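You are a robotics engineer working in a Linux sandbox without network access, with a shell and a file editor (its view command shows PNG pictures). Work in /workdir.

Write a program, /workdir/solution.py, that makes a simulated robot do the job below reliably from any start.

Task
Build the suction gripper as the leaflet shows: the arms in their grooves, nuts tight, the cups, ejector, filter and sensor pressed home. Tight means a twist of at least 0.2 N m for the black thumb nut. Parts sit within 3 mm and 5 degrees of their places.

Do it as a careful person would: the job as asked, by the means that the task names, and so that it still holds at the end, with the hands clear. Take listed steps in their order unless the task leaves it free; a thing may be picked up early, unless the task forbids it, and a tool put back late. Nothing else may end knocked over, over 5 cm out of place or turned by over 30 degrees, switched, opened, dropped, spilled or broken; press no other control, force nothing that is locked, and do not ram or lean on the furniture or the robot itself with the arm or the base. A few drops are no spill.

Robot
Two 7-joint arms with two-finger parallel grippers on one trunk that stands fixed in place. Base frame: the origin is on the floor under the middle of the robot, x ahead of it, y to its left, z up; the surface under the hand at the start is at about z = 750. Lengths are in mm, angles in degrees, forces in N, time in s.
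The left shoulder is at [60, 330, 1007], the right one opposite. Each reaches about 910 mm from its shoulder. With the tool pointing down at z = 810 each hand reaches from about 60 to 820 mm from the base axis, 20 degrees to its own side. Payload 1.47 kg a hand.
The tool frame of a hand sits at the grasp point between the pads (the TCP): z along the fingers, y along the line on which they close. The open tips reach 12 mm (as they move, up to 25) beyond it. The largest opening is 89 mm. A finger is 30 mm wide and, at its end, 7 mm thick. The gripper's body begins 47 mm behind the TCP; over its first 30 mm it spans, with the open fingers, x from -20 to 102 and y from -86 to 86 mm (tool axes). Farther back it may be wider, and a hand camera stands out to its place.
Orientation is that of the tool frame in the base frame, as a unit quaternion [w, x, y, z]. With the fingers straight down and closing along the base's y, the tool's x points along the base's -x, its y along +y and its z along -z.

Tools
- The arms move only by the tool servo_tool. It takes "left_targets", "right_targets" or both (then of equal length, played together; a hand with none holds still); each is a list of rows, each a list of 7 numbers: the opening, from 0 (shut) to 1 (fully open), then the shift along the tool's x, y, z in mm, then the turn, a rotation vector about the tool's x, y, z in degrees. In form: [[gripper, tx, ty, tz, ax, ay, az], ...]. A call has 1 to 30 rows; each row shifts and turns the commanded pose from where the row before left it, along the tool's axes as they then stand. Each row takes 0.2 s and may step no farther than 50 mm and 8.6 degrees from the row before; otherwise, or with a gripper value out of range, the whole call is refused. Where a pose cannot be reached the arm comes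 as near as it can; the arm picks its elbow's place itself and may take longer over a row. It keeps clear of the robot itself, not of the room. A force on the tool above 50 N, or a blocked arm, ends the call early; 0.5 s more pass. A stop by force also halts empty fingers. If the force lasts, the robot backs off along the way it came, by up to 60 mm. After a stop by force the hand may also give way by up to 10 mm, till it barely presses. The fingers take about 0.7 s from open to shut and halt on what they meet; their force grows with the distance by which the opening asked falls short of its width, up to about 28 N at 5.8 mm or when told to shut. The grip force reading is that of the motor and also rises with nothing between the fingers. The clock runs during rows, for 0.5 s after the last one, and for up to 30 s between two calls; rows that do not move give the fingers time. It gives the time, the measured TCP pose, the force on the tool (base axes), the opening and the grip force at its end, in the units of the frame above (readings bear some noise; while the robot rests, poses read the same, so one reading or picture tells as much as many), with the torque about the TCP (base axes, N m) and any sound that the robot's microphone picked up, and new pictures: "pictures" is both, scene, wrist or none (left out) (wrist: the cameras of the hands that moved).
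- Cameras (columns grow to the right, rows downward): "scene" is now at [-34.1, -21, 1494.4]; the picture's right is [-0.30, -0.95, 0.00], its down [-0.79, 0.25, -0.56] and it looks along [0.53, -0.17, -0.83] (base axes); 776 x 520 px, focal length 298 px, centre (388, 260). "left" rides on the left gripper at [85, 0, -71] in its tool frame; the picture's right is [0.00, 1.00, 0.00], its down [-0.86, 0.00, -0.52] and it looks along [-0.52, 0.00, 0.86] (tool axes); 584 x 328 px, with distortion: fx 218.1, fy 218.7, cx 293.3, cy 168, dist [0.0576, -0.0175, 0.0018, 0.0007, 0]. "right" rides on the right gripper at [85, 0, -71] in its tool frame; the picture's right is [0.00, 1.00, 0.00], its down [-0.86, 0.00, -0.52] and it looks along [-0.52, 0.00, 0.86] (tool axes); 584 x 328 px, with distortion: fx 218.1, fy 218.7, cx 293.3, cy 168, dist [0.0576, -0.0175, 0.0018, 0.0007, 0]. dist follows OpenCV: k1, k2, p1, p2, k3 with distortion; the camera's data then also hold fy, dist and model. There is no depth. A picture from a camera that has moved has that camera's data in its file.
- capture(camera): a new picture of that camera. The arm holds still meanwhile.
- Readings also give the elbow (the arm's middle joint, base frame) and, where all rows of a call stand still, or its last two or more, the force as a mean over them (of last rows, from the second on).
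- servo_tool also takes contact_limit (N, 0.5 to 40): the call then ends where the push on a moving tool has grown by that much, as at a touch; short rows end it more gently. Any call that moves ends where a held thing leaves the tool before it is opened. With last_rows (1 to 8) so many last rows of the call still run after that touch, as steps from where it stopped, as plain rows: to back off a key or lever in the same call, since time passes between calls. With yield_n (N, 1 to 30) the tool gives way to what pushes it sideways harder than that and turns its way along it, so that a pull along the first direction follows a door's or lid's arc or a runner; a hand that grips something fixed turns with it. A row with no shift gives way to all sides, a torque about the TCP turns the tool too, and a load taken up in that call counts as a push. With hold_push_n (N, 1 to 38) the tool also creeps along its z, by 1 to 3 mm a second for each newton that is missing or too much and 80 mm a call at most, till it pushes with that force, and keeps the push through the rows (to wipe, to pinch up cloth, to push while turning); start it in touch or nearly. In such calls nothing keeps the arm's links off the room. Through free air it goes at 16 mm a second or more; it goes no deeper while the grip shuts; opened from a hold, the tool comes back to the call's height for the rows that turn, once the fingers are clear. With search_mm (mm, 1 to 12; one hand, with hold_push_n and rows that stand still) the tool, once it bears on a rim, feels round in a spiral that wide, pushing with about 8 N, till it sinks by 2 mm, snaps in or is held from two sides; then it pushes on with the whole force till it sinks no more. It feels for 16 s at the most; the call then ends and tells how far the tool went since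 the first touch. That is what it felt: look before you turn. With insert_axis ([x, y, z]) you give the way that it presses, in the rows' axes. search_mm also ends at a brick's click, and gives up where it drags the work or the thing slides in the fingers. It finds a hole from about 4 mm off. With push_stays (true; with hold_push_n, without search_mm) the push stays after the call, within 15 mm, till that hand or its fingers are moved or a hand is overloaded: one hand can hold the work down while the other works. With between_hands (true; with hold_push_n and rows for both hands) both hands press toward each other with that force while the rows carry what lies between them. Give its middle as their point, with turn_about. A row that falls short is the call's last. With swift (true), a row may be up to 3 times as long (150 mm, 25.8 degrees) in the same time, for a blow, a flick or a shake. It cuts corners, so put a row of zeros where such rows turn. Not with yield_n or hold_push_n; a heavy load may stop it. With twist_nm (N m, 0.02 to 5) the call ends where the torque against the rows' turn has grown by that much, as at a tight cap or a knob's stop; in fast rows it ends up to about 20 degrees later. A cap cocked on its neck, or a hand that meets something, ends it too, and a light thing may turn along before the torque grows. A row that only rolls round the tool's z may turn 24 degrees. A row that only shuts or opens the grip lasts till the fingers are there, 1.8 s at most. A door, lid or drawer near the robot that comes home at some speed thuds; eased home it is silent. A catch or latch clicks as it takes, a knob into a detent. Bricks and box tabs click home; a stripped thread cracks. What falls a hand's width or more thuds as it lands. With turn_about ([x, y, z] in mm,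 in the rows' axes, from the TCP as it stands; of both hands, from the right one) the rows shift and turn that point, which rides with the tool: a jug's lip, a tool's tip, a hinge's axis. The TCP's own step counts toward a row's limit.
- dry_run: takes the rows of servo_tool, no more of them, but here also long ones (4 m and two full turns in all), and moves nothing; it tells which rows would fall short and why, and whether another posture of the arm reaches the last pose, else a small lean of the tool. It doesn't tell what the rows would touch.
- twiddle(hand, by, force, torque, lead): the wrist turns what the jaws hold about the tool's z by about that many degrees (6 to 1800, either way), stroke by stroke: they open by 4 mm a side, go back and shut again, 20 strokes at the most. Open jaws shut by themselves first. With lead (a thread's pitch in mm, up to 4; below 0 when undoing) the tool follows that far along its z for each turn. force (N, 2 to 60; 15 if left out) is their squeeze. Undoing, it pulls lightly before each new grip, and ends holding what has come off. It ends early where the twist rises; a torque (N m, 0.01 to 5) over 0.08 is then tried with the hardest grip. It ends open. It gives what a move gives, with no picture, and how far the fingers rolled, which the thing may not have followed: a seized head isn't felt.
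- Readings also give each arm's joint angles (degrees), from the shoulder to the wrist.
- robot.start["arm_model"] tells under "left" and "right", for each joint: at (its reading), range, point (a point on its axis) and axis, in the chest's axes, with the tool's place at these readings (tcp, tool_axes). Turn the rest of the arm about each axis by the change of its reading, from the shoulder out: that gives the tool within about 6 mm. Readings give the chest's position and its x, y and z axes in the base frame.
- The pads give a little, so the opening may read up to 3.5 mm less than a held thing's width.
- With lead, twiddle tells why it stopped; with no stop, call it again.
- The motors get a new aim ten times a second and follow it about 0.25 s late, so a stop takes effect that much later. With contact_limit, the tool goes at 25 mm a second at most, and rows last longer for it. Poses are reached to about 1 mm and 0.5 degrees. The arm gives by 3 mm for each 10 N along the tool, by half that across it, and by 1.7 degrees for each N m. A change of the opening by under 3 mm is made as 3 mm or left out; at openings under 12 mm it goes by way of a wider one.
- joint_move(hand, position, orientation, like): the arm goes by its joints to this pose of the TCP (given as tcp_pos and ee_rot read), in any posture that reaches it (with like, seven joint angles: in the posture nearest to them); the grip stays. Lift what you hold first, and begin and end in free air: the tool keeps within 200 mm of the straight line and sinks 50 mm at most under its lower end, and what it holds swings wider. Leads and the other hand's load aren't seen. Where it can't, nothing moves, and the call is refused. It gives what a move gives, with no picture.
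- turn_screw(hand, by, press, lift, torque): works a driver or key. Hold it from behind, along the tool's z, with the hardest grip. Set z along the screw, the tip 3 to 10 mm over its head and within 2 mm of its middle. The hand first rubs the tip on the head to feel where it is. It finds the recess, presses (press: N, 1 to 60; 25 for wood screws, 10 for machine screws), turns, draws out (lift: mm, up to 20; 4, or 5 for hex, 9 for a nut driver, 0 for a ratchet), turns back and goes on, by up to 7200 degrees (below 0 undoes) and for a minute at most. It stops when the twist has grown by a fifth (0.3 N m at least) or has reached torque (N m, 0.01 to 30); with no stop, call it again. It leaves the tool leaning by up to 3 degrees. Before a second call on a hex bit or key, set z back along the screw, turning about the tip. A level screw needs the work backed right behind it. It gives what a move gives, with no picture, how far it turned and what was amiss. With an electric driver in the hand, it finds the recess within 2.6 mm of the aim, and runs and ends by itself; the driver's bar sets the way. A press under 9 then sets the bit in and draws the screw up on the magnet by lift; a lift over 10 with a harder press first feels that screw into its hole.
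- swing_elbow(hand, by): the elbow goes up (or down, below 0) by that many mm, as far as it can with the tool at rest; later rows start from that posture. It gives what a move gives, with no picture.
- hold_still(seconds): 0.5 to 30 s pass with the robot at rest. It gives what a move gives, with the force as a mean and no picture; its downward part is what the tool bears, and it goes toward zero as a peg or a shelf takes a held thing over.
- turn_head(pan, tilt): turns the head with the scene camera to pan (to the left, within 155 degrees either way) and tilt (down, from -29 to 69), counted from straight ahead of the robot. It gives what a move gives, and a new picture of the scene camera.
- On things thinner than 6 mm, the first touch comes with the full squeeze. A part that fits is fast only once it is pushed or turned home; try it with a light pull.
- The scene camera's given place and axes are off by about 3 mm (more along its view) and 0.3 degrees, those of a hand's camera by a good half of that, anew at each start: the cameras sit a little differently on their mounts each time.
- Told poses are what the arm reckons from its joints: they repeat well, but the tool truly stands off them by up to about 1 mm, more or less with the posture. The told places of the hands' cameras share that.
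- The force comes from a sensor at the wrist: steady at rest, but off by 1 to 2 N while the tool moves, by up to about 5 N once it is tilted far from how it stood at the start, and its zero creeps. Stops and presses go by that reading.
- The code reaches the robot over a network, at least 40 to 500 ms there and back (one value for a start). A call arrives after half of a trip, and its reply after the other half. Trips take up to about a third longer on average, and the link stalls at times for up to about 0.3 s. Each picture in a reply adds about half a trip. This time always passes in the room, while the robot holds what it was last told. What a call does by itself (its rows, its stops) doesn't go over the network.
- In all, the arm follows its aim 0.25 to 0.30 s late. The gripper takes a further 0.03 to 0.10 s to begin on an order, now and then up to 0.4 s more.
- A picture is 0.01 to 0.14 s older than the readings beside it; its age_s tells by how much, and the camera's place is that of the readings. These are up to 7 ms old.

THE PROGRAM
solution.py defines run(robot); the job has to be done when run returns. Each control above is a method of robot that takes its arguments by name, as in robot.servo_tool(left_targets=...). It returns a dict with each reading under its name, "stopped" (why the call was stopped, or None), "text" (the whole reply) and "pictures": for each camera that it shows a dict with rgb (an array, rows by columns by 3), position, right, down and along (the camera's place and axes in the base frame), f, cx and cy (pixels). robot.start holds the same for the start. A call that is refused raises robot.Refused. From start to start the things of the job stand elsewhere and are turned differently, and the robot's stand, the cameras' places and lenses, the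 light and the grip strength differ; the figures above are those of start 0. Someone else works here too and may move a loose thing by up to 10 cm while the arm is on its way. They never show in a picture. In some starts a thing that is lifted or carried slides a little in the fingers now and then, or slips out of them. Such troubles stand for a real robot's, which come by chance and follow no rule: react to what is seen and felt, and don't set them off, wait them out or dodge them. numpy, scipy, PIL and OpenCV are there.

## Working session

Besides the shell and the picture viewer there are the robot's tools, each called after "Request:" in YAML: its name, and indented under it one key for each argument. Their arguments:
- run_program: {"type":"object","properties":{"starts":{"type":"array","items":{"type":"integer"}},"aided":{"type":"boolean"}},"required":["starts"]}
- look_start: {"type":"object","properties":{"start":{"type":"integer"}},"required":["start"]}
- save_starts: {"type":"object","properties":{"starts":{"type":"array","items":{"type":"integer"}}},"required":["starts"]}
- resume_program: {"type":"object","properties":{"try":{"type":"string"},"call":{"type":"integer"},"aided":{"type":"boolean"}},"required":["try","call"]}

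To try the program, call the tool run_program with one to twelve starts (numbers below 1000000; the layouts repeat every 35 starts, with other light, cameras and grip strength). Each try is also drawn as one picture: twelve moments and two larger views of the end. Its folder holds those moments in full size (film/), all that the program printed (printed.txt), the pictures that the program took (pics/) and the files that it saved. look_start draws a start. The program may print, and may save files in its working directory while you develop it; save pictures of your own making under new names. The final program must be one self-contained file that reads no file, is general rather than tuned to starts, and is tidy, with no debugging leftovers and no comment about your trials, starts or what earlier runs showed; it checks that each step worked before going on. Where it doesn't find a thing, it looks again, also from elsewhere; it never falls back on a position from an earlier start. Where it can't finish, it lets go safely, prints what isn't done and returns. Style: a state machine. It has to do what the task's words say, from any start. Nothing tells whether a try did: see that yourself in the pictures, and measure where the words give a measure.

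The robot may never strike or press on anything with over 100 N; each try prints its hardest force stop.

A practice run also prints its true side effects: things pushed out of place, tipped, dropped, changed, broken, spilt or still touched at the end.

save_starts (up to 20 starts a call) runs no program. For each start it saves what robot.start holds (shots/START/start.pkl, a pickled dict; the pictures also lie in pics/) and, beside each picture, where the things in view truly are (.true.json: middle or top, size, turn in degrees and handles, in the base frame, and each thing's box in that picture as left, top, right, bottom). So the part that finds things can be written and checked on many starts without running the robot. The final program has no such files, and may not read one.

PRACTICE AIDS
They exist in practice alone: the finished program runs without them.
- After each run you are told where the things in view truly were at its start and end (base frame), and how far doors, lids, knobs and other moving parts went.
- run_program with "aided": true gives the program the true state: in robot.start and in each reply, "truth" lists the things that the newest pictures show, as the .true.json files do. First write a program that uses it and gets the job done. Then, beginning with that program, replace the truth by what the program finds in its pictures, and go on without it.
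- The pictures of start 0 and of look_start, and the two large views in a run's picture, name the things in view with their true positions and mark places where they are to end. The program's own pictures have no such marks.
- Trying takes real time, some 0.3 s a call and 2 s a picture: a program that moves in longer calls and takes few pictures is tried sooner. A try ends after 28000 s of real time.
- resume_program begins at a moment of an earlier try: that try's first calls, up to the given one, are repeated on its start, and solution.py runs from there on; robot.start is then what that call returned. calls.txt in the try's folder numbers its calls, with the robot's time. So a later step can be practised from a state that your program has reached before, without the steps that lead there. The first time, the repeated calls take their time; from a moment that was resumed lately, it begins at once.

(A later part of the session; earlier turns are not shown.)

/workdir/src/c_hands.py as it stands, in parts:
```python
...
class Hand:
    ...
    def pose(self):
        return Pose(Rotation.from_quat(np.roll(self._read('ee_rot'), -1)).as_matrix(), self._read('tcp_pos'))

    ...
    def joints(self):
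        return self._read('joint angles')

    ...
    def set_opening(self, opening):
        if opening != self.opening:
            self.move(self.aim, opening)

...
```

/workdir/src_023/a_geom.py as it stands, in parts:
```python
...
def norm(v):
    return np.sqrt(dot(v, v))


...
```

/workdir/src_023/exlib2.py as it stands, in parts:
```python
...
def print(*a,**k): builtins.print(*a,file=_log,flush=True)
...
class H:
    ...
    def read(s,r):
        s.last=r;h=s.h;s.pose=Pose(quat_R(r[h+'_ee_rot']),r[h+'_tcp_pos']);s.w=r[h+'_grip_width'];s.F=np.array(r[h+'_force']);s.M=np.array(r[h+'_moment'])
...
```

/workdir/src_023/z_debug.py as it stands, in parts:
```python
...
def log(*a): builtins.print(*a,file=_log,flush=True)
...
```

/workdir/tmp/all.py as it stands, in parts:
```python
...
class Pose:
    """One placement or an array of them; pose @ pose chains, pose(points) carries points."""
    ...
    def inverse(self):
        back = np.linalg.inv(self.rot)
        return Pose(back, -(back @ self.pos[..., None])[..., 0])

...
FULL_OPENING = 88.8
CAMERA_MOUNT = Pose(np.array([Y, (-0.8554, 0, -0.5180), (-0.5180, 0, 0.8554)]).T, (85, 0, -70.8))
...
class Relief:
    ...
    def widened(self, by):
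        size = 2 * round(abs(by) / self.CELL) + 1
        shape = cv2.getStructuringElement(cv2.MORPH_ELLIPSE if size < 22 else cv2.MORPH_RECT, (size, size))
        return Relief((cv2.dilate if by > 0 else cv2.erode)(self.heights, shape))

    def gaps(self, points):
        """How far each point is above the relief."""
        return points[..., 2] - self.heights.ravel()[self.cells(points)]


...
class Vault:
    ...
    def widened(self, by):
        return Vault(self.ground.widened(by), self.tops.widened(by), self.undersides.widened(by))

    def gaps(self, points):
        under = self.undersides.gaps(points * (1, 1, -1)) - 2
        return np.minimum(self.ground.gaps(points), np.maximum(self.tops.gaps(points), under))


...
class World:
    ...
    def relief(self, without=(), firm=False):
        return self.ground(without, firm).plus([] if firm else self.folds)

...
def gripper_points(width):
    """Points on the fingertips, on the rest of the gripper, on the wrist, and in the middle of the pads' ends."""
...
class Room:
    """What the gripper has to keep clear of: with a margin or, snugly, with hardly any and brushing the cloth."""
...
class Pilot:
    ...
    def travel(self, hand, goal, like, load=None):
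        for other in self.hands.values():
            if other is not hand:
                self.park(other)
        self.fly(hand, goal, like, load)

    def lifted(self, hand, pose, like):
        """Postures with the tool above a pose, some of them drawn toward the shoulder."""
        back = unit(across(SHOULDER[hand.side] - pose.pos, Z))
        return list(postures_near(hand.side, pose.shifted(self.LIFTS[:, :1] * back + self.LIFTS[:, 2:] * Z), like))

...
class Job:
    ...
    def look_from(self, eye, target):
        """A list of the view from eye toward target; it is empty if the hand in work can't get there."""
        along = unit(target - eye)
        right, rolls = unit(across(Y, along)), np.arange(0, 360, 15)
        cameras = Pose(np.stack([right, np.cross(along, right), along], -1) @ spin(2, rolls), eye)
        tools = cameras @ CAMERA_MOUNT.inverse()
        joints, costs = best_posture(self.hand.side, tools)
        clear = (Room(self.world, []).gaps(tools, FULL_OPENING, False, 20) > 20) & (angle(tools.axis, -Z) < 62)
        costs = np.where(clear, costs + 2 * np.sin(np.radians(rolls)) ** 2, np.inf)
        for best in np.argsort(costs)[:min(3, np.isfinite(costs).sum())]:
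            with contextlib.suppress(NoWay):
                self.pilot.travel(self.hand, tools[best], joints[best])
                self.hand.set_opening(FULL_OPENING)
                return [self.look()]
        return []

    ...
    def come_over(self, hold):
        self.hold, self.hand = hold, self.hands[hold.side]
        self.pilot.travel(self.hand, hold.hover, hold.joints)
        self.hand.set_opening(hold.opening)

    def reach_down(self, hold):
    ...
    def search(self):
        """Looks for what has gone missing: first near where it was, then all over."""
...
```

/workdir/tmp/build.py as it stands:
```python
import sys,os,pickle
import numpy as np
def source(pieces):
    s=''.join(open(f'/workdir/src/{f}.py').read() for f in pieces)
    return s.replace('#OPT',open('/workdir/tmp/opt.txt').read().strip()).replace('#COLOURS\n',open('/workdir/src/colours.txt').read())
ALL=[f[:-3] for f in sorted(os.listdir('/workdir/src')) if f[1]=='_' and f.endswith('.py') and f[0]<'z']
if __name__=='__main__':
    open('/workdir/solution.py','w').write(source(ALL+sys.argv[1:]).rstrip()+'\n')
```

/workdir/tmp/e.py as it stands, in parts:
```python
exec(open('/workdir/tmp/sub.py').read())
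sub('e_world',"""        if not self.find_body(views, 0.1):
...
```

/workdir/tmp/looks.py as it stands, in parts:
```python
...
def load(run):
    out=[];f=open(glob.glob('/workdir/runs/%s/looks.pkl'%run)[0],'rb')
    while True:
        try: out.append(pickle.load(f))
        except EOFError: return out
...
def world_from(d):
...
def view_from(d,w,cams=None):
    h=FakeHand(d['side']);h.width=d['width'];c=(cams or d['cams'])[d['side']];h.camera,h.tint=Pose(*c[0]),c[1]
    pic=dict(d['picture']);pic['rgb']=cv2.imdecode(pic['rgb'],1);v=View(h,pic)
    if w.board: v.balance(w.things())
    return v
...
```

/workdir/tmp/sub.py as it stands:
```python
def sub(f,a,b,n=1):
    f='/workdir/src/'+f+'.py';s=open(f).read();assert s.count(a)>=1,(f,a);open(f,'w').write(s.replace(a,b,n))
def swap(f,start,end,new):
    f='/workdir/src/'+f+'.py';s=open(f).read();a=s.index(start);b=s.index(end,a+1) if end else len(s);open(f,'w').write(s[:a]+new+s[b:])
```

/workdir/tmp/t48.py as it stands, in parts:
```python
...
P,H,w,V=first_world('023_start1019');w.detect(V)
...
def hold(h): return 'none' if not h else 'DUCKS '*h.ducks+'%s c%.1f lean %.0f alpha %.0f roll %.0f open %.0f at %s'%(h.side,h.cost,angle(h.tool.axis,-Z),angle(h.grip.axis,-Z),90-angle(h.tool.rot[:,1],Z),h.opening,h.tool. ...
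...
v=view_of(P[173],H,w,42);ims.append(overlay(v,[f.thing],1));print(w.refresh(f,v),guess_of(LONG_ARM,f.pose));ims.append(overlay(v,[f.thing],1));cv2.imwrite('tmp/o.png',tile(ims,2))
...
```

```bash
cd /workdir; sed -n 926,965p runs/024_start1024/log.txt | cut -c1-220; ls runs/024_start1024/*.pkl | tail -8; cat src/b_models.py | sed -n 1,130p
```

```text
APPROACH  t=1231 real=2334 cpu=109 call=516
  #517 joint r  T12.0 p [ 796.3 -111.3  970.9] F [0.4 0.4 1.4] w 88.8 
  #518 joint r  T1.1 p [ 798.4 -112.4  847. ] F [6.  0.1 7.9] w 88.8 
  #519 servo r n1 d[0. 0. 0.] T1.2 p [ 796.5 -111.   840.5] F [0.3 0.4 0.9] w 28.7 
  #520 look 119
      refresh ejector True est [ 806.2 -107.8  758.6] tilt 90.0 yaw -103.8 (0.5s)
      pick ejector [ 806.2 -107.8  758.6] -> ejector stages 3: right c44.4 lean 31 alpha 60 roll -6 open 40 at [ 802.1 -113.1  784.4] (0.2s)
GRASP  t=1245 real=2352 cpu=110 call=520
  #521 servo r n1 d[ 0.1 -0.3 -0.8] T1.8 p [ 796.3 -112.1  839.1] F [0.3 0.1 0.5] w 39.6 
  #522 servo r n10 d[  4.6  -1.1 -44.8] T2.6 p [ 801.1 -113.8  793.6] F [0.3 0.1 0.7] w 39.6 
  #523 servo r n7 d[ 1.  -0.2 -9.9] T2.0 p [ 801.9 -113.7  784.1] F [0.2 0.2 0.8] w 39.6 
  #524 servo r n1 d[0. 0. 0.] T1.0 p [ 801.9 -113.7  784. ] F [0.2 0.3 0.8] w 18.2 
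  #525 servo r n5 d[-1.5  0.4 14.9] T1.6 p [ 800.3 -113.5  799.2] F [0.5 0.5 0.2] w 18.2 
  #526 servo r n9 d[-4.1  1.  39.8] T2.4 p [ 796.6 -112.   838.9] F [0.4 0.  0.6] w 18.2 
CARRY  t=1257 real=2367 cpu=110 call=526
  #527 look 120
      trace ejector q3.5 est [ 801.1 -106.   814.7] tilt 89.4 yaw -103.8 (0.1s)
      place None tilt 90 right c34.3 lean 31 alpha 59 roll 0 open 40 at [416.2   3.5 783.8] (0.3s)
  #528 joint r  T2.5 p [ 796.1 -111.5  968.6] F [0.6 0.1 0.6] w 18.2 
  #529 joint r  T2.7 p [ 372.2  -37.1 1009.8] F [ 0.3 -0.5  0.7] w 18.2 
  #530 joint r  T1.9 p [416.7   3.1 811.6] F [0.1 0.  0.9] w 18.2 
SET_DOWN  t=1264 real=2378 cpu=111 call=530
  #531 look 121
      trace ejector q3.9 est [410.9  -0.1 787.2] tilt 90.2 yaw 30.1 (0.0s)
  #532 servo r n5 d[ -1.    0.1 -21.6] T1.9 p [415.6   3.6 789.9] F [ 0.2 -0.1  0.6] w 18.2 
      line_up off 1.00 (0.0s)
  #533 servo r n5 d[ 0.   0.  -6.5] T1.9 p [415.7   3.6 783.3] F [ 0.  -0.2  1.3] w 18.2 stopped in row 5 (right hand): TOUCH
  #534 servo r n1 d[0. 0. 0.] T1.0 p [415.8   3.6 783.3] F [0.2 0.  0.9] w 39.6 
  #535 servo r n6 d[-0.  0. 15.] T1.7 p [415.6   3.5 798.5] F [ 0.4 -0.3  0.5] w 39.6 
  #536 servo r n8 d[-0.   0.1 40. ] T2.4 p [416.2   3.5 838.7] F [ 0.1 -0.1  0.6] w 39.6 
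CHOOSE  t=1273 real=2391 cpu=111 call=536
      pick ejector [410.    0.  759.6] -> ejector stages 2: left c24.1 lean 60 alpha 30 roll 0 open 40 at [426.9   9.8 778.4] (3.1s)
APPROACH  t=1273 real=2394 cpu=114 call=536
  #537 joint r  T5.0 p [416.2   3.8 908.4] F [0.2 0.  0.9] w 39.6 
  #538 joint r  T2.6 p [ 299.9 -560.1 1079.6] F [ 0.1 -0.2  0.7] w 39.6 
  #539 joint l  T4.5 p [381.8  49.2 868.2] F [ 0.   1.5 -1.1] w 88.8 
  #540 joint l  T1.1 p [426.7   9.9 834. ] F [-0.2  1.3 -0.9] w 88.8 
  #541 servo l n1 d[0. 0. 0.] T1.2 p [427.6   9.9 833.6] F [-0.3  1.6 -1.2] w 40.3 
  #542 look 122
      refresh ejector True est [408.7   0.6 759.6] tilt 90.0 yaw 28.4 (0.2s)
runs/024_start1024/state_516.pkl
runs/024_start1024/state_536.pkl
runs/024_start1024/state_57.pkl
runs/024_start1024/state_575.pkl
runs/024_start1024/state_614.pkl
runs/024_start1024/state_634.pkl
runs/024_start1024/state_672.pkl
runs/024_start1024/state_84.pkl

# ---------------------------------------------------------------- the things

(OTHER, TABLE, BOARD, SILVER, STEEL, BRASS, BLACK, PLATE, BLOCK, BLUE, ORANGE, RED, GREEN, WHITE, YELLOW,
 FINGER, PAPER, CLOTH, HOLE, GREY) = range(20)

# The board and the body have their origins under the body's middle, on the board's top.
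TABLE_TOP, BOARD_THICKNESS = 750.0, 8.0
STUDS = (112.0, -112.0, 0.0)
PORTS = ((26.0, 56.0), (-26.0, 56.0), (0.0, -56.0))
SOCKETS = (-200.0, -262.0, -324.0)
PANEL = (-188.8, 129.0, -370.0, 370.0, -BOARD_THICKNESS, 0.0, BOARD)
RESTS = [(15 + side * half - 4, 15 + side * half + 4, y - 15, y + 15, 0, 8, GREY)
         for y, half in ((196, 54), (258, 35), (320, 54)) for side in (-1, 1)]
BLOCKS = [(-100, -80, y - 10, y + 10, 0, 12, GREY) for y in SOCKETS]
KIT_BOARD = Solid(
    [PANEL, (-183, -164.7, -75, 75, 0, 0.2, YELLOW), *RESTS, *BLOCKS,
     *[(-94.6, -85.4, y - 4.6, y + 4.6, 12, 12.1, HOLE) for y in SOCKETS]],
    [(x, y, 0, 8, 2.9, 2.9, GREY) for x in (15, 80) for y in SOCKETS], spacing=4)
BODY = Solid(
    [(-65, 65, -90, 90, 0, 12, PLATE), (-60, -52, -40, 40, 12, 12.2, YELLOW),
     (-19.2, 19.2, -135, 135, 41, 67, SILVER),
     (19.2, 41.7, 41.3, 70.6, 43.5, 66.8, BLOCK), (-41.7, -19.2, 41.3, 70.6, 43.5, 66.8, BLOCK),
     *[(-19.2, 19.2, y + side - 2, y + side + 2, 67, 72, SILVER) for y in STUDS for side in (-14, 14)]],
    [(0, 0, 12, 32, 28, 28, SILVER), (0, 0, 32, 41, 38, 38, SILVER),
     *[(0, y, 67, 94, 2.8, 2.8, STEEL) for y in STUDS],
     *[(x, y, 66.8, 77.4, 7.9, 7.9, BRASS) for x, y in PORTS],
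     *[(x, y, 77.4, 77.5, 4.2, 4.2, HOLE) for x, y in PORTS]], spacing=3)
FOOT, BEAM = Solid(BODY.boxes[:2], BODY.cones[:1]), Solid(BODY.boxes[2:], BODY.cones[1:])

# What stands round the board: the leaflet behind it, stacked cloth at its left, and at its right a heap
# of cloth with a fold that overhangs.
LEAFLET = Solid([(0, 6, -210, 210, 0, 308, PAPER)], spacing=6)
LEAFLET_LEAN = Pose(spin(1, 30.8))
SURROUNDINGS = Solid(
    [(-470, 420, -800, 800, -9, -8, TABLE), (-199, 173, 403, 700, -8, 34, CLOTH),
     (-158, -80, -620, -428, -8, 30, CLOTH)],
    [cone for x, y, r in ((-58, -474, 77), (-8, -540, 85), (-80, -565, 70))
     for cone in lathe([(-8, 75, r, r, CLOTH), (75, 122, r, r - 30, CLOTH)], x, y)])
FOLD = Solid(cones=[(15, -455, 30, 44, 16, 34, CLOTH), (15, -455, 44, 74, 34, 34, CLOTH),
                    (42, -490, 10, 28, 22, 38, CLOTH), (42, -490, 28, 58, 38, 38, CLOTH)])


@dataclass(eq=False)
class Kind:
    """A kind of part. Its origin is the middle of its lower end, and z points up once it is mounted."""
    name: str
    count: int
    solid: Solid
    colour: int
    rests: tuple            # the tilts at which it can lie on a level surface
    tips: float             # how far above its lower end the fingertips should be to mount it
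    lean: float             # a lean of the tool that starts to hinder mounting it
    reach: float = 0.0      # from an arm's middle to its nipples
    squashed: float = 0.0   # a cup's width in the grip

    @property
    def width(self):
        return 2 * self.solid.high[1]

    @property
    def is_arm(self):
        return self.reach > 0

    @property
    def is_cup(self):
        return self.squashed > 0


def arm_kind(name, count, half, reach, colour):
    nipple = [(14, 18, 7.4, 7.4, BRASS), (18, 36, 6.1, 6.1, STEEL), (36, 45, 3.4, 3.4, STEEL)]
    cones = lathe(nipple, reach) + lathe(nipple, -reach) + lathe([(14, 14.1, 3.5, 3.5, HOLE)])
    return Kind(name, count, Solid([(-half, half, -10, 10, 0, 14, colour)], cones), colour, (0, 90, 180), 6.5, 15, reach)


def turned(*profile):
    return Solid(cones=lathe(profile), spacing=1.5)


STEM = (0, 10, 4, 4, STEEL)
LONG_ARM = arm_kind('long arm', 2, 90, 78, SILVER)
SHORT_ARM = arm_kind('short arm', 1, 62, 50, BLACK)
NUT = Kind('thumb nut', 3, turned((0, 8, 6.5, 6.5, BLACK), (8, 19, 13.3, 13.3, BLACK), (19, 19.1, 3, 3, HOLE)),
           BLACK, (0, 50, 90, 180), 7, 17)
BLUE_CUP = Kind('blue cup', 4, turned((0, 12, 7.6, 7.6, BLUE), (12, 16, 7.6, 13, BLUE), (16, 19.3, 13, 8, BLUE),
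                                      (19.3, 23, 8, 13, BLUE), (23, 27, 13, 8, BLUE), (27, 32, 8, 15, BLUE)),
                BLUE, (0, 71, 83, 180), 13, 11, squashed=20)
ORANGE_CUP = Kind('orange cup', 2, turned((0, 12, 8, 8, ORANGE), (12, 18, 8, 9.2, ORANGE), (18, 25, 9.2, 18, ORANGE)),
                  ORANGE, (0, 68, 180), 12, 11, squashed=24)
EJECTOR = Kind('ejector', 1, turned(STEM, (10, 30, 9, 9, RED), (30, 46, 7.5, 7.5, RED), (46, 46.1, 5.2, 5.2, BLACK)),
               RED, (0, 90, 180), 14, 20)
FILTER = Kind('filter', 1, turned(STEM, (10, 15, 10.6, 10.6, BLACK), (15, 39, 10.2, 10.2, WHITE),
                                  (39, 43, 11, 11, WHITE)),
              WHITE, (0, 89, 180), 14, 20)
SENSOR = Kind('sensor', 1, turned(STEM, (10, 15.5, 7, 7, STEEL), (15.5, 34, 12, 12, GREEN), (34, 34.1, 4, 4, WHITE)),
              GREEN, (0, 90, 180), 15, 20)
FITTINGS = (EJECTOR, FILTER, SENSOR)
KINDS = (BLUE_CUP, ORANGE_CUP, EJECTOR, SENSOR, LONG_ARM, SHORT_ARM, NUT, FILTER)

# The gripper, in the tool's frame.
FULL_OPENING = 88.8
CAMERA_MOUNT = Pose(np.array([Y, (-0.8554, 0, -0.5180), (-0.5180, 0, 0.8554)]).T, (85, 0, -70.8))
PALM = Solid([(-28, 28, -53, 53, -75, -47, FINGER), (-38, 38, -53, 53, -150, -75, FINGER),
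              (-60, -33, -16, 16, -121, -82, FINGER), (38, 110, -15, 15, -100, -67, FINGER),
              (-38, 38, -38, 38, -195, -150, FINGER)])


def fingertip(width):
    """How far the fingers reach beyond the TCP at this opening."""
    return np.sqrt(55 ** 2 - (width / 2 - 9) ** 2) - 29.8


def fingers(width):
    """The fingers as the hand's camera sees them."""
    y, tip = width / 2, fingertip(width) - 2.45
    return Solid(mirrored([(-14.4, 13.2, y, y + 1.05, tip - 38, tip + 0.7, FINGER),
                           (-16.7, 15.5, y + 1.05, y + 7.2, tip - 39, tip, FINGER),
                           (-8.9, 7.7, y + 7.2, y + 14, tip - 50, tip - 9.3, FINGER)]), spacing=1.5)


@functools.lru_cache(maxsize=None)
def jaws(width):
    """The room that the fingers and their links take up."""
    y, tip = width / 2, fingertip(width)
    knuckle = vec(*[np.interp(width, (0, 22, 45, 89), line) for line in ((52, 62.5, 72.5, 87), (-38, -42, -50, -70))])
    corners = np.linspace(vec(y + 19, tip - 38), knuckle, 5)
    links = [(-9, 9, y, out, -75, z, FINGER) for out, z in zip(corners[1:, 0], corners[:-1, 1])]
    return Solid(mirrored([(-16, 16, y, y + 7.2, tip - 39, tip, FINGER),
                           (-9, 9, y + 7.2, y + 14, tip - 50, tip - 11, FINGER), *links]))
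```

```bash
cd /workdir; cat tmp/plan.py; cat tmp/off.py; cat tmp/looks.py; grep -n 'def relief' -A32 src/e_world.py
```

```text
# offline planning on the 35 layouts with truth
exec(open('tmp/off.py').read())
def world_of(s,rng):
    W=World();W.board=W.body=Pose(pos=(*BODIES[s],758));W.leaflet=W.board.shifted(vec(185,0,-8))@LEAFLET_LEAN;W.lay_out()
    for t in TRUTH0[s]:
        if t['name'] not in KIND_OF: continue
        k=KIND_OF[t['name']];c=t['centre']
        if k.is_arm: g=(*c,t['yaw']+90,0,t['tilt']*rng.choice((-1,1))) if t['tilt']>16 else (*c,t['yaw']+90,0,0)
        else: g=(*c,t['yaw']+90+180*rng.integers(2),t['tilt'],0)
        p=tumbled(k,np.array(g,float));gap=W.floor.gaps(p(k.solid.skin(2))).min()
        W.parts.append(Part(k,p.shifted(max(0,-gap)*Z)))
    return W
def say(h,kind):
    g=h.grip;return '%s lean%2.0f a%3.0f op%2.0f c%4.1f'%(h.side[0],angle(h.tool.axis,-Z),angle(g.axis,-Z),h.opening,h.cost)
if __name__=='__main__':
  t0=time.time()
  for k in KINDS: print(k.name,len(carrying_grips(k).tools),end='; ')
  print([len(p) for p in gripper_points(40)],time.time()-t0)
  for s in eval(sys.argv[1]):
    rng=np.random.default_rng(s+int(sys.argv[2]) if len(sys.argv)>2 else s);W=world_of(s,rng);print('layout',s,BODIES[s])
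    for slot in W.slots[:int(os.environ.get("UPTO",15))]:
        if not W.loose(slot.kind): continue
        t0=time.time();out=['%-28s'%slot.name];worst=0
        for hop in range(7):
            for part,waits in errands(W,slot):
                R=Route(W,part,waits,None);h=R.pick();goal=not R.waits
                if h: break
                out.append('(none %s)'%part.middle.round())
            if not h: out.append('NO PICK');worst=99;W.put(W.loose(slot.kind)[0],W.seat(slot),slot);break
            worst=max(worst,h.cost+(0 if goal else 50))
            if not R.leads_on: out.append('RESCUE %s '%part.middle.round()+say(h,part.kind));worst=99;W.put(part,part.pose.shifted(across(R.free_spot()-part.middle,Z)+(750-part.pose(part.kind.solid.skin(2))[:,2].min())*Z));continue
            r=R.place(h.side,h.grip)
            if not r: out.append('NO PLACE');worst=99;W.put(W.loose(slot.kind)[0],W.seat(slot),slot);break
            stop,p=r;out.append(('' if goal else 'ASIDE '+part.kind.name)+' %s t%d '%(part.middle.round().astype(int),angle(part.pose.axis,Z))+say(h,part.kind)+' -> %s %2.0f'%('slot' if stop.slot is slot else 'sock' if stop.slot else 'rest%d'%angle(stop.pose.axis,Z),angle(p.tool.axis,-Z)))
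            W.put(part,stop.rest,stop.slot);part.put_aside=True
            if stop.slot is slot: break
        part=slot.part;room=Room(W,[part])
        if slot.kind is NUT or slot.kind in FITTINGS:
            h=best_hold((turning_grips() if slot.kind is NUT else pressing_grips(slot.kind)).holds(room,part.pose,1))
            out.append('F '+('%s%.0f'%(h.side[0],angle(h.tool.axis,-Z)) if h else 'NONE'));worst=max(worst,(h.cost*2 if h else 99))
        if worst>float(os.environ.get('MINC',0)): print('  ',' |'.join(out),'%.0fs'%(time.time()-t0),flush=True)
# offline helpers: exec(open('tmp/off.py').read())
import sys,pickle,glob,time,os
sys.path.insert(0,'/workdir/tmp');import build
exec(compile(build.source(build.ALL),'/workdir/tmp/all.py','exec'));open('/workdir/tmp/all.py','w').write(build.source(build.ALL))
np.set_printoptions(precision=2,suppress=True,linewidth=180)
BODIES=pickle.load(open('/workdir/tmp/bodies.pkl','rb'));TRUTH0=pickle.load(open('/workdir/tmp/truth0.pkl','rb'))
NAMES='OTHER TABLE BOARD SILVER STEEL BRASS BLACK PLATE BLOCK BLUE ORANGE RED GREEN WHITE YELLOW FINGER PAPER CLOTH HOLE GREY'.split()
KIND_OF={'long silver arm':LONG_ARM,'short black arm':SHORT_ARM,'black thumb nut':NUT,'blue bellows cup':BLUE_CUP,'orange flat cup':ORANGE_CUP,'red ejector':EJECTOR,'white filter':FILTER,'green vacuum sensor':SENSOR}
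class FakeHand:
    def __init__(s,side): s.side=side;s.camera=CAMERA_MOUNT;s.width=88.8;s.tint=np.zeros(3)
def load_shots(f):
    H={h:FakeHand(h) for h in SHOULDER};out=[]
    for s in pickle.load(open(f,'rb')):
        h=H[s['side']];h.width=s['width'];v=View(h,s['picture']);v.tag=s['tag'];v.truth=s['truth'];out.append(v)
    return int(f.split('start')[1].split('/')[0].split('_')[0]),H,out
def tile(ims,cols):
    H=max(i.shape[0] for i in ims);W=max(i.shape[1] for i in ims)
    ims=[cv2.copyMakeBorder(i,0,H-i.shape[0],0,W-i.shape[1],cv2.BORDER_CONSTANT) for i in ims]
    while len(ims)%cols: ims.append(np.zeros_like(ims[0]))
    return np.vstack([np.hstack(ims[i:i+cols]) for i in range(0,len(ims),cols)])
def overlay(v,things,zoom=1,around=None,col=(0,0,255)):
    im=cv2.resize(np.ascontiguousarray(v.rgb[...,::-1]),None,fx=zoom,fy=zoom,interpolation=cv2.INTER_CUBIC);P=Patch(v,things)
    for s,p in things:
        pts,_=s.edges(p.inverse()(v.camera.pos));uv,d=v.project(p(pts));ok=v.frames(uv)&(d>5)
        ok&=cv2.dilate(np.minimum(P.depth,1e4),np.ones((2,2)))[np.clip(uv[:,1].round().astype(int),0,327),np.clip(uv[:,0].round().astype(int),0,583)]>d-2
        for a in uv[ok]: cv2.circle(im,tuple(np.round(((a+.5)*zoom-.5)*4).astype(int)),2,col,-1,cv2.LINE_AA,2)
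    if around is not None:
        uv,_=v.project(around);lo=np.clip(uv.min(0),0,v.size-2).astype(int)*zoom;hi=np.clip(uv.max(0),2,v.size).astype(int)*zoom;im=im[lo[1]:hi[1],lo[0]:hi[0]]
    return im
def load_world(f,which='gt'):
    s,H,V=load_shots(f);d=pickle.load(open(f.replace('shots',which),'rb'));W=World()
    W.board,W.body,W.leaflet=Pose(*d['board']),Pose(*d['body']),Pose(*d['leaflet'])
    for h in H: H[h].camera=Pose(*d['cams'][h])
    W.parts=[Part(KINDS[k],Pose(r,p)) for k,r,p in d['parts']]
    W.lay_out()
    for v in V: v.balance(W.things())
    return s,H,V,W
# exec after off.py: load(run) -> list of dicts; build(d) -> (W, view, part, held)
def load(run):
    out=[];f=open(glob.glob('/workdir/runs/%s/looks.pkl'%run)[0],'rb')
    while True:
        try: out.append(pickle.load(f))
        except EOFError: return out
_laid={}
def world_from(d):
    w=World();sl=w.slots+w.sockets;w.board,w.body,w.leaflet=[d[k] and Pose(*d[k]) for k in('board','body','leaflet')]
    if w.leaflet:
        key=tuple(w.leaflet.pos)
        if key not in _laid: w.lay_out();_laid.clear();_laid[key]=(w.floor,w.bench,w.firm_bench,w.cloths)
        w.floor,w.bench,w.firm_bench,w.cloths=_laid[key];w.folds=[(FOLD,w.board)]
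    for k,p,s in d['parts']: w.parts.append(Part(KINDS[k],Pose(*p)));w.put(w.parts[-1],Pose(*p),None if s is None else sl[s])
    for s,f in zip(sl,d['flags']): s.fast,s.done=f
    return w
def view_from(d,w,cams=None):
    h=FakeHand(d['side']);h.width=d['width'];c=(cams or d['cams'])[d['side']];h.camera,h.tint=Pose(*c[0]),c[1]
    pic=dict(d['picture']);pic['rgb']=cv2.imdecode(pic['rgb'],1);v=View(h,pic)
    if w.board: v.balance(w.things())
    return v
def show(run,numbers,zoom=3,size=45,plain=True,cols=4,out='/workdir/tmp/o.png',at=None):
    L=load(run);ims=[]
    for n in numbers:
        d=L[n];w=world_from(d);v=view_from(d,w)
        c=vec(*at) if at is not None else w.parts[d['part']].middle if d['part'] is not None else None
        around=None if c is None or not size else c+grid(*[(-size,size)]*3)
        if plain: ims.append(overlay(v,[],zoom,around))
        ims.append(overlay(v,w.things([SURROUNDINGS]),zoom,around));cv2.putText(ims[-1],'%d %s'%(n,d['state']),(3,14),0,.5,(0,255,0))
    cv2.imwrite(out,tile(ims,cols))
304:    def relief(self, without=(), firm=False):
305-        return self.ground(without, firm).plus([] if firm else self.folds)
306-
307-    def overhangs(self):
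308-        """The firm things that parts can lie under."""
309-        return [(BEAM, self.body)] + [slot.part.thing for slot in self.mounted()]
310-
311-    def vault(self, without, firm):
312-        ground = self.ground([*without, BODY, *(slot.part for slot in self.mounted())], firm)
313-        return Vault.over(ground.plus([(FOOT, self.body)]), self.overhangs() + ([] if firm else self.folds))
314-
315-    @staticmethod
316-    def bareness(patch):
317-        """1 where the table's blue shows, -1 elsewhere."""
318-        return np.clip((patch.features[2] - patch.features[1] - 0.2) * 10, -1, 1)
319-
320-    def find_board(self, views):
321-        """Looks for the board as a rectangle with bare table round it."""
322-        chart = Chart([Patch(view, [], step=2) for view in views], Pose(pos=(0, 0, TABLE_TOP + BOARD_THICKNESS)),
323-                      (200, 1000), (-750, 750))
324-        x0, x1, y0, y1 = PANEL[:4]
325-        rims = [(x0, x0 + 20, y0, y1, -1), (x0 - 20, x0, y0, y1, 1),
326-                (x1 - 20, x1, y0, y1, -1), (x1, x1 + 20, y0, y1, 1),
327-                (x0, x1, y0, y0 + 20, -1), (x0, x1, y0 - 20, y0, 1),
328-                (x0, x1, y1 - 20, y1, -1), (x0, x1, y1, y1 + 20, 1)]
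329-        score, pose = next(chart.places([(chart.layer(0, self.bareness), rims)], np.arange(-20, 21, 2)))
330-        if score > 1.3:
331-            self.board = self.body = pose
332-        return score > 1.3
333-
334-    def find_leaflet(self, views):
335-        """Looks behind the board for the leaflet's foot."""
336-        patches = [Patch(view, self.things([LEAFLET]), step=2) for view in views]
```

```bash
cd /workdir; cat > tmp/t49.py <<'E'
exec(open('/workdir/tmp/off.py').read());exec(open('/workdir/tmp/looks.py').read())
import re
L=load('024_start1024');d=L[119];w=world_from(d);v=view_from(d,w)
room=Room(w,[])
for width in (88.8,60,40,29):
    t=time.time();g=room.gaps(v.tool[None],width,False,-np.inf);pts=v.tool(np.vstack(gripper_points(round(width))[:2]));gg=w.relief().gaps(pts)
    print(width,g,pts[gg.argmin()],gg.min(),time.time()-t)
for p in w.parts: print(p.kind.name,p.middle)
# forces at the end of joint moves in all logs
n=0
for f in sorted(glob.glob('runs/0[12]*/log.txt')):
    lines=open(f).read().split('\n');state=''
    for i,l in enumerate(lines):
        if l[:1].isupper() and not l.startswith('PRINT'): state=l.split()[0]
        m=re.search(r'#\d+ joint .*F \[([^\]]*)\] w ([\d.]+)',l)
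        if m:
            n+=1;F=np.array(m.group(1).split(),float)
            m2=re.search(r'F \[([^\]]*)\]',lines[i+1])
            if m2 and 'servo' in lines[i+1] and 'd[0. 0. 0.]' in lines[i+1]:
                F2=np.array(m2.group(1).split(),float)
                if norm(F-F2)>2: print(f,state,l.strip()[:110],'->',F2)
            elif norm(F)>7: print(f,state,l.strip()[:140])
print(n)
E
python tmp/t49.py; grep -n 'def stack' -A6 src/a_geom.py
```

```text
88.8 [-21.03] [ 707.34 -121.94  868.61] -17.208726296765235 0.007795572280883789
60 [-20.78] [ 709.17 -126.67  876.18] -9.602644123483287 0.007990598678588867
40 [-26.13] [ 773.27 -107.17  808.83] 58.22928408789778 0.007653236389160156
29 [13.75] [ 813.74 -116.55  812.53] 49.37014166120173 0.007312774658203125
blue cup [718.57  -8.32 877.13]
blue cup [ 718.58 -232.45  877.13]
blue cup [ 563.02 -232.13  877.06]
blue cup [563.16  -8.1  877.25]
orange cup [ 591.06 -120.04  873.8 ]
orange cup [ 691.32 -120.13  873.49]
ejector [ 806.09 -107.5   759.42]
sensor [ 429.44 -454.31  767.76]
long arm [ 641.07 -232.27  847.91]
long arm [640.47  -8.56 847.74]
short arm [ 641.19 -120.18  847.44]
thumb nut [ 640.06 -232.34  848.8 ]
thumb nut [640.94  -8.25 849.14]
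thumb nut [ 640.44 -120.25  849.  ]
filter [ 495.2  -508.82  761.19]
runs/013_start4/log.txt CARRY #128 joint l  T1.5 p [628.  -11.5 918.5] F [-12.6   0.9   4.6] w 20.3
runs/014_start13/log.txt SEARCH #691 joint r  T1.2 p [592.6 -36.9 900.4] F [-3.9  5.2  4.4] w 44.8 -> [-0.7  0.3 -1.5]
runs/014_start20/log.txt VERIFY #805 joint r  T1.3 p [641.1 -86.1 899.8] F [-3.1  5.9  6.4] w 44.5
runs/014_start46/log.txt SEARCH #612 joint r  T1.0 p [591.8 -87.1 897.5] F [-1.6  3.3  2.5] w 43.5 -> [-0.5  0.4  0.5]
runs/014_start46/log.txt SEARCH #924 joint r  T1.0 p [592.3 -87.1 899.1] F [-1.7  4.6  3.9] w 43.5 -> [-0.3  0.2  0.4]
runs/018_start44/log.txt APPROACH #631 joint r  T1.4 p [ 798.4 -106.3  844.8] F [ 5.7 -0.2  6.9] w 88.9 -> [0.4 0.1 0.9]
runs/018_start70/log.txt CARRY #145 joint r  T1.7 p [ 571.8 -101.7  932.4] F [ 3.1 -9.1  0. ] w 0.0 stopped (right hand): the held thing left the tool
runs/018_start70/log.txt CARRY #236 joint l  T1.1 p [712.6  -2.1 963.7] F [2.  6.7 3.5] w 0.0 heard: thud | stopped (left hand): the held thing left the tool
runs/020_start708/log.txt CARRY #525 joint r  T1.5 p [372.7 -44.7 967.8] F [11.8  0.1  0.2] w 26.1
runs/020_start722/log.txt APPROACH #579 joint r  T1.4 p [ 510.6 -376.9  842.3] F [ 0.7 -3.   2. ] w 88.8 -> [-0.2 -0.1  0. ]
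runs/024_start1024/log.txt APPROACH #514 joint r  T1.1 p [ 798.6 -112.2  847.6] F [ 5.7 -0.5  9.2] w 88.8
runs/024_start1024/log.txt APPROACH #518 joint r  T1.1 p [ 798.4 -112.4  847. ] F [6.  0.1 7.9] w 88.8 -> [0.3 0.4 0.9]
11889
105:    def stack(poses):
106-        return Pose(np.concatenate([p.rot.reshape(-1, 3, 3) for p in poses]),
107-                    np.concatenate([p.pos.reshape(-1, 3) for p in poses]))
108-
109-    def __len__(self):
110-        return len(self.pos.reshape(-1, 3))
111-
```

```bash
cd /workdir; python - <<'E'
exec(open('/workdir/tmp/sub.py').read())
sub('f_plan','''    def lifted(self, hand, pose, like):
''','''    def arrive(self, hand, goal, like, opening):
        """Takes an empty hand to goal and gives it this opening: beforehand, if there is little room for that there."""
        relief = self.world.relief().widened(6)
        swept = np.vstack([points for width in np.linspace(hand.width, opening, 4)
                           for points in gripper_points(round(width))[:2]])
        here, there = (relief.gaps(pose(swept)).min() for pose in (hand.pose, goal))
        if there < min(here, 15):
            hand.set_opening(opening)
        self.travel(hand, goal, like)
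        hand.set_opening(opening)

    def lifted(self, hand, pose, like):
''')
sub('g_job','''                self.pilot.travel(self.hand, tools[best], joints[best])
                self.hand.set_opening(FULL_OPENING)
''','''                self.pilot.arrive(self.hand, tools[best], joints[best], FULL_OPENING)
''')
sub('g_job','''        self.pilot.travel(self.hand, hold.hover, hold.joints)
        self.hand.set_opening(hold.opening)
''','''        self.pilot.arrive(self.hand, hold.hover, hold.joints, hold.opening)
''')
E
cat > tmp/t50.py <<'E'
# where would arrive() change the opening early? replay over pairs of looks
exec(open('/workdir/tmp/off.py').read());exec(open('/workdir/tmp/looks.py').read())
n=k=0
for run in sys.argv[1:]:
    L=load(run);last={}
    for i,d in enumerate(L):
        if not d['leaflet']: continue
        pic=d['picture'];cam=Pose(np.array([pic['right'],pic['down'],pic['along']]).T,np.array(pic['position']));tool=cam@CAMERA_MOUNT.inverse()
        p=last.get(d['side']);last[d['side']]=(tool,d['width'],d['held'],d['state'])
        if not p or d['held'] or p[2] or norm(p[0].pos-tool.pos)<5: continue
        w=world_from(d);relief=w.relief().widened(6)
        swept=np.vstack([q for width in np.linspace(p[1],d['width'],4) for q in gripper_points(round(width))[:2]])
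        here,there=(relief.gaps(pose(swept)).min() for pose in (p[0],tool));n+=1
        if there<15: k+=1;print(run,i,p[3],'->',d['state'],'w %.0f->%.0f here %.0f there %.0f'%(p[1],d['width'],here,there),'EARLY' if there<here else '')
print(n,k)
E
timeout 250 python tmp/t50.py 024_start1024 024_start1019 020_start722 020_start708 020_start701 020_start706 020_start713 020_start720 018_start44; grep -n -B8 -A6 '#525 joint' runs/020_start708/log.txt | cut -c1-200
```

```text
024_start1024 119 verify -> approach w 89->29 here 123 there -21 EARLY
024_start1019 115 verify -> approach w 88->43 here 38 there -38 EARLY
024_start1019 127 verify -> approach w 89->29 here 30 there 14 EARLY
024_start1019 137 verify -> approach w 89->44 here 33 there -27 EARLY
020_start722 133 verify -> approach w 89->36 here 26 there -34 EARLY
020_start708 90 fasten -> fasten w 52->29 here 33 there -21 EARLY
020_start708 115 search -> approach w 89->37 here 57 there -13 EARLY
020_start701 127 verify -> approach w 88->44 here 35 there -38 EARLY
020_start701 164 inspect -> inspect w 88->88 here 21 there 15 EARLY
020_start706 121 verify -> approach w 88->40 here 34 there 8 EARLY
020_start706 147 verify -> inspect w 89->89 here 39 there -5 EARLY
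020_start713 55 verify -> verify w 49->89 here 68 there 14 EARLY
020_start713 71 verify -> approach w 89->49 here 39 there -10 EARLY
020_start713 74 search -> approach w 88->48 here 120 there -9 EARLY
020_start713 179 verify -> verify w 45->89 here 44 there 9 EARLY
020_start720 201 verify -> verify w 44->89 here 42 there -2 EARLY
018_start44 140 verify -> approach w 89->40 here 121 there -20 EARLY
018_start44 163 verify -> verify w 44->89 here 42 there 14 EARLY
546 18
914-  #520 servo r n7 d[-0.9 -0.6 -9.9] T2.1 p [400.6  -3.8 783. ] F [0.2 0.2 1. ] w 52.5 
915-  #521 servo r n1 d[0. 0. 0.] T1.7 p [401.2  -3.5 783.2] F [3.8 0.5 1. ] w 26.7 
916-  #522 servo r n5 d[ 1.3  0.9 14.9] T1.6 p [408.2  -4.3 799. ] F [11.8  0.2  1.2] w 26.1 
917-  #523 servo r n9 d[ 3.4  2.4 39.8] T2.5 p [411.3  -1.8 837.8] F [11.7  0.1  0.6] w 26.1 
918-CARRY  t=1278 real=3410 cpu=126 call=523
919-  #524 look 120
920-      trace blue cup q2.4 est [421.8 -19.1 821.9] tilt 83.4 yaw 123.9 | true err [  1.8   4.9 -12.1] tilt 100 yaw 130.0 (0.1s)
921-      place near cup of the right arm tilt 0 right c10.9 lean 30 alpha 30 roll -0 open 52 at [ 576.  -226.3  897.9] (0.0s)
922:  #525 joint r  T1.5 p [372.7 -44.7 967.8] F [11.8  0.1  0.2] w 26.1 
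923-  #526 joint r  T4.6 p [ 576.2 -223.3  934.2] F [-2.4  4.9  0. ] w 24.1 
924-MOUNT  t=1284 real=3590 cpu=127 call=526
925-  #527 look 121
926-      follow_body False [ 640.4 -117.6  757.4] yaw 0.19 (0.0s)
927-PRINT the body is not where it was. 
928-RECOVER  t=1284 real=3593 cpu=127 call=527
```

```bash
cd /workdir; python tmp/build.py z_debug; (timeout 500 python tmp/mock.py 26 1 0.01 > tmp/m0.txt 2>&1 &) ; timeout 500 python tmp/mock.py 9 1 0.01 > tmp/m1.txt 2>&1; sleep 5; while pgrep -f tmp/mock.py >/dev/null; do sleep 3; done; tail -5 tmp/m0.txt tmp/m1.txt; grep -c Traceback runs/mock_26/log.txt runs/mock_9/log.txt; grep PRINT runs/mock_26/log.txt runs/mock_9/log.txt | grep -v 'in place' | cut -c1-150
```

```text
runs/mock_26/log.txt:0
runs/mock_9/log.txt:0
runs/mock_26/log.txt:PRINT the blue cup met nothing at its place. 
runs/mock_26/log.txt:PRINT the blue cup met nothing at its place. 
runs/mock_26/log.txt:PRINT the blue cup met nothing at its place. 
runs/mock_26/log.txt:PRINT the blue cup met nothing at its place. 
runs/mock_26/log.txt:PRINT the blue cup met nothing at its place. 
runs/mock_26/log.txt:PRINT the blue cup met nothing at its place. 
runs/mock_26/log.txt:PRINT the blue cup met nothing at its place. 
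runs/mock_26/log.txt:PRINT the blue cup met nothing at its place. 
runs/mock_26/log.txt:PRINT the blue cup met nothing at its place. 
runs/mock_26/log.txt:PRINT the blue cup met nothing at its place. 
runs/mock_26/log.txt:PRINT the blue cup met nothing at its place. 
runs/mock_26/log.txt:PRINT the blue cup met nothing at its place. 
runs/mock_26/log.txt:PRINT the blue cup met nothing at its place. 
runs/mock_26/log.txt:PRINT the blue cup met nothing at its place. 
runs/mock_26/log.txt:PRINT the blue cup met nothing at its place. 
runs/mock_26/log.txt:PRINT the blue cup met nothing at its place. 
runs/mock_26/log.txt:PRINT the blue cup met nothing at its place. 
runs/mock_26/log.txt:PRINT the blue cup met nothing at its place. 
runs/mock_26/log.txt:PRINT the blue cup met nothing at its place. 
runs/mock_26/log.txt:PRINT the blue cup met nothing at its place. 
runs/mock_26/log.txt:PRINT the blue cup met nothing at its place. 
runs/mock_26/log.txt:PRINT the blue cup met nothing at its place. 
runs/mock_26/log.txt:PRINT the blue cup met nothing at its place. 
runs/mock_26/log.txt:PRINT the blue cup met nothing at its place. 
runs/mock_26/log.txt:PRINT the blue cup met nothing at its place. 
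runs/mock_26/log.txt:PRINT the blue cup met nothing at its place. 
runs/mock_26/log.txt:PRINT the blue cup met nothing at its place. 
runs/mock_26/log.txt:PRINT the blue cup met nothing at its place. 
runs/mock_26/log.txt:PRINT Not done: near cup of the right arm, far cup of the middle arm, near cup of the middle arm, ejector, filter, sensor. 
runs/mock_9/log.txt:PRINT the right arm ended 0 mm off its aim: the held thing left the tool. 
runs/mock_9/log.txt:PRINT the blue cup met nothing at its place. 
runs/mock_9/log.txt:PRINT the blue cup met nothing at its place. 
runs/mock_9/log.txt:PRINT the blue cup met nothing at its place. 
runs/mock_9/log.txt:PRINT the blue cup met nothing at its place. 
runs/mock_9/log.txt:PRINT the blue cup met nothing at its place. 
runs/mock_9/log.txt:PRINT the blue cup met nothing at its place. 
runs/mock_9/log.txt:PRINT the blue cup met nothing at its place. 
runs/mock_9/log.txt:PRINT the blue cup met nothing at its place. 
runs/mock_9/log.txt:PRINT the blue cup met nothing at its place. 
runs/mock_9/log.txt:PRINT the blue cup met nothing at its place. 
runs/mock_9/log.txt:PRINT the blue cup met nothing at its place. 
runs/mock_9/log.txt:PRINT the blue cup met nothing at its place. 
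runs/mock_9/log.txt:PRINT the blue cup met nothing at its place. 
runs/mock_9/log.txt:PRINT the blue cup met nothing at its place. 
runs/mock_9/log.txt:PRINT the blue cup met nothing at its place. 
runs/mock_9/log.txt:PRINT the blue cup met nothing at its place. 
runs/mock_9/log.txt:PRINT the blue cup met nothing at its place. 
runs/mock_9/log.txt:PRINT the blue cup met nothing at its place. 
runs/mock_9/log.txt:PRINT the blue cup met nothing at its place. 
runs/mock_9/log.txt:PRINT the blue cup met nothing at its place. 
runs/mock_9/log.txt:PRINT the blue cup met nothing at its place. 
runs/mock_9/log.txt:PRINT the blue cup met nothing at its place. 
runs/mock_9/log.txt:PRINT the blue cup met nothing at its place. 
runs/mock_9/log.txt:PRINT the blue cup met nothing at its place. 
runs/mock_9/log.txt:PRINT the blue cup met nothing at its place. 
runs/mock_9/log.txt:PRINT the blue cup met nothing at its place. 
runs/mock_9/log.txt:PRINT Not done: near cup of the right arm, far cup of the middle arm, near cup of the middle arm, ejector, filter, sensor. 
tail: option used in invalid context -- 5
```

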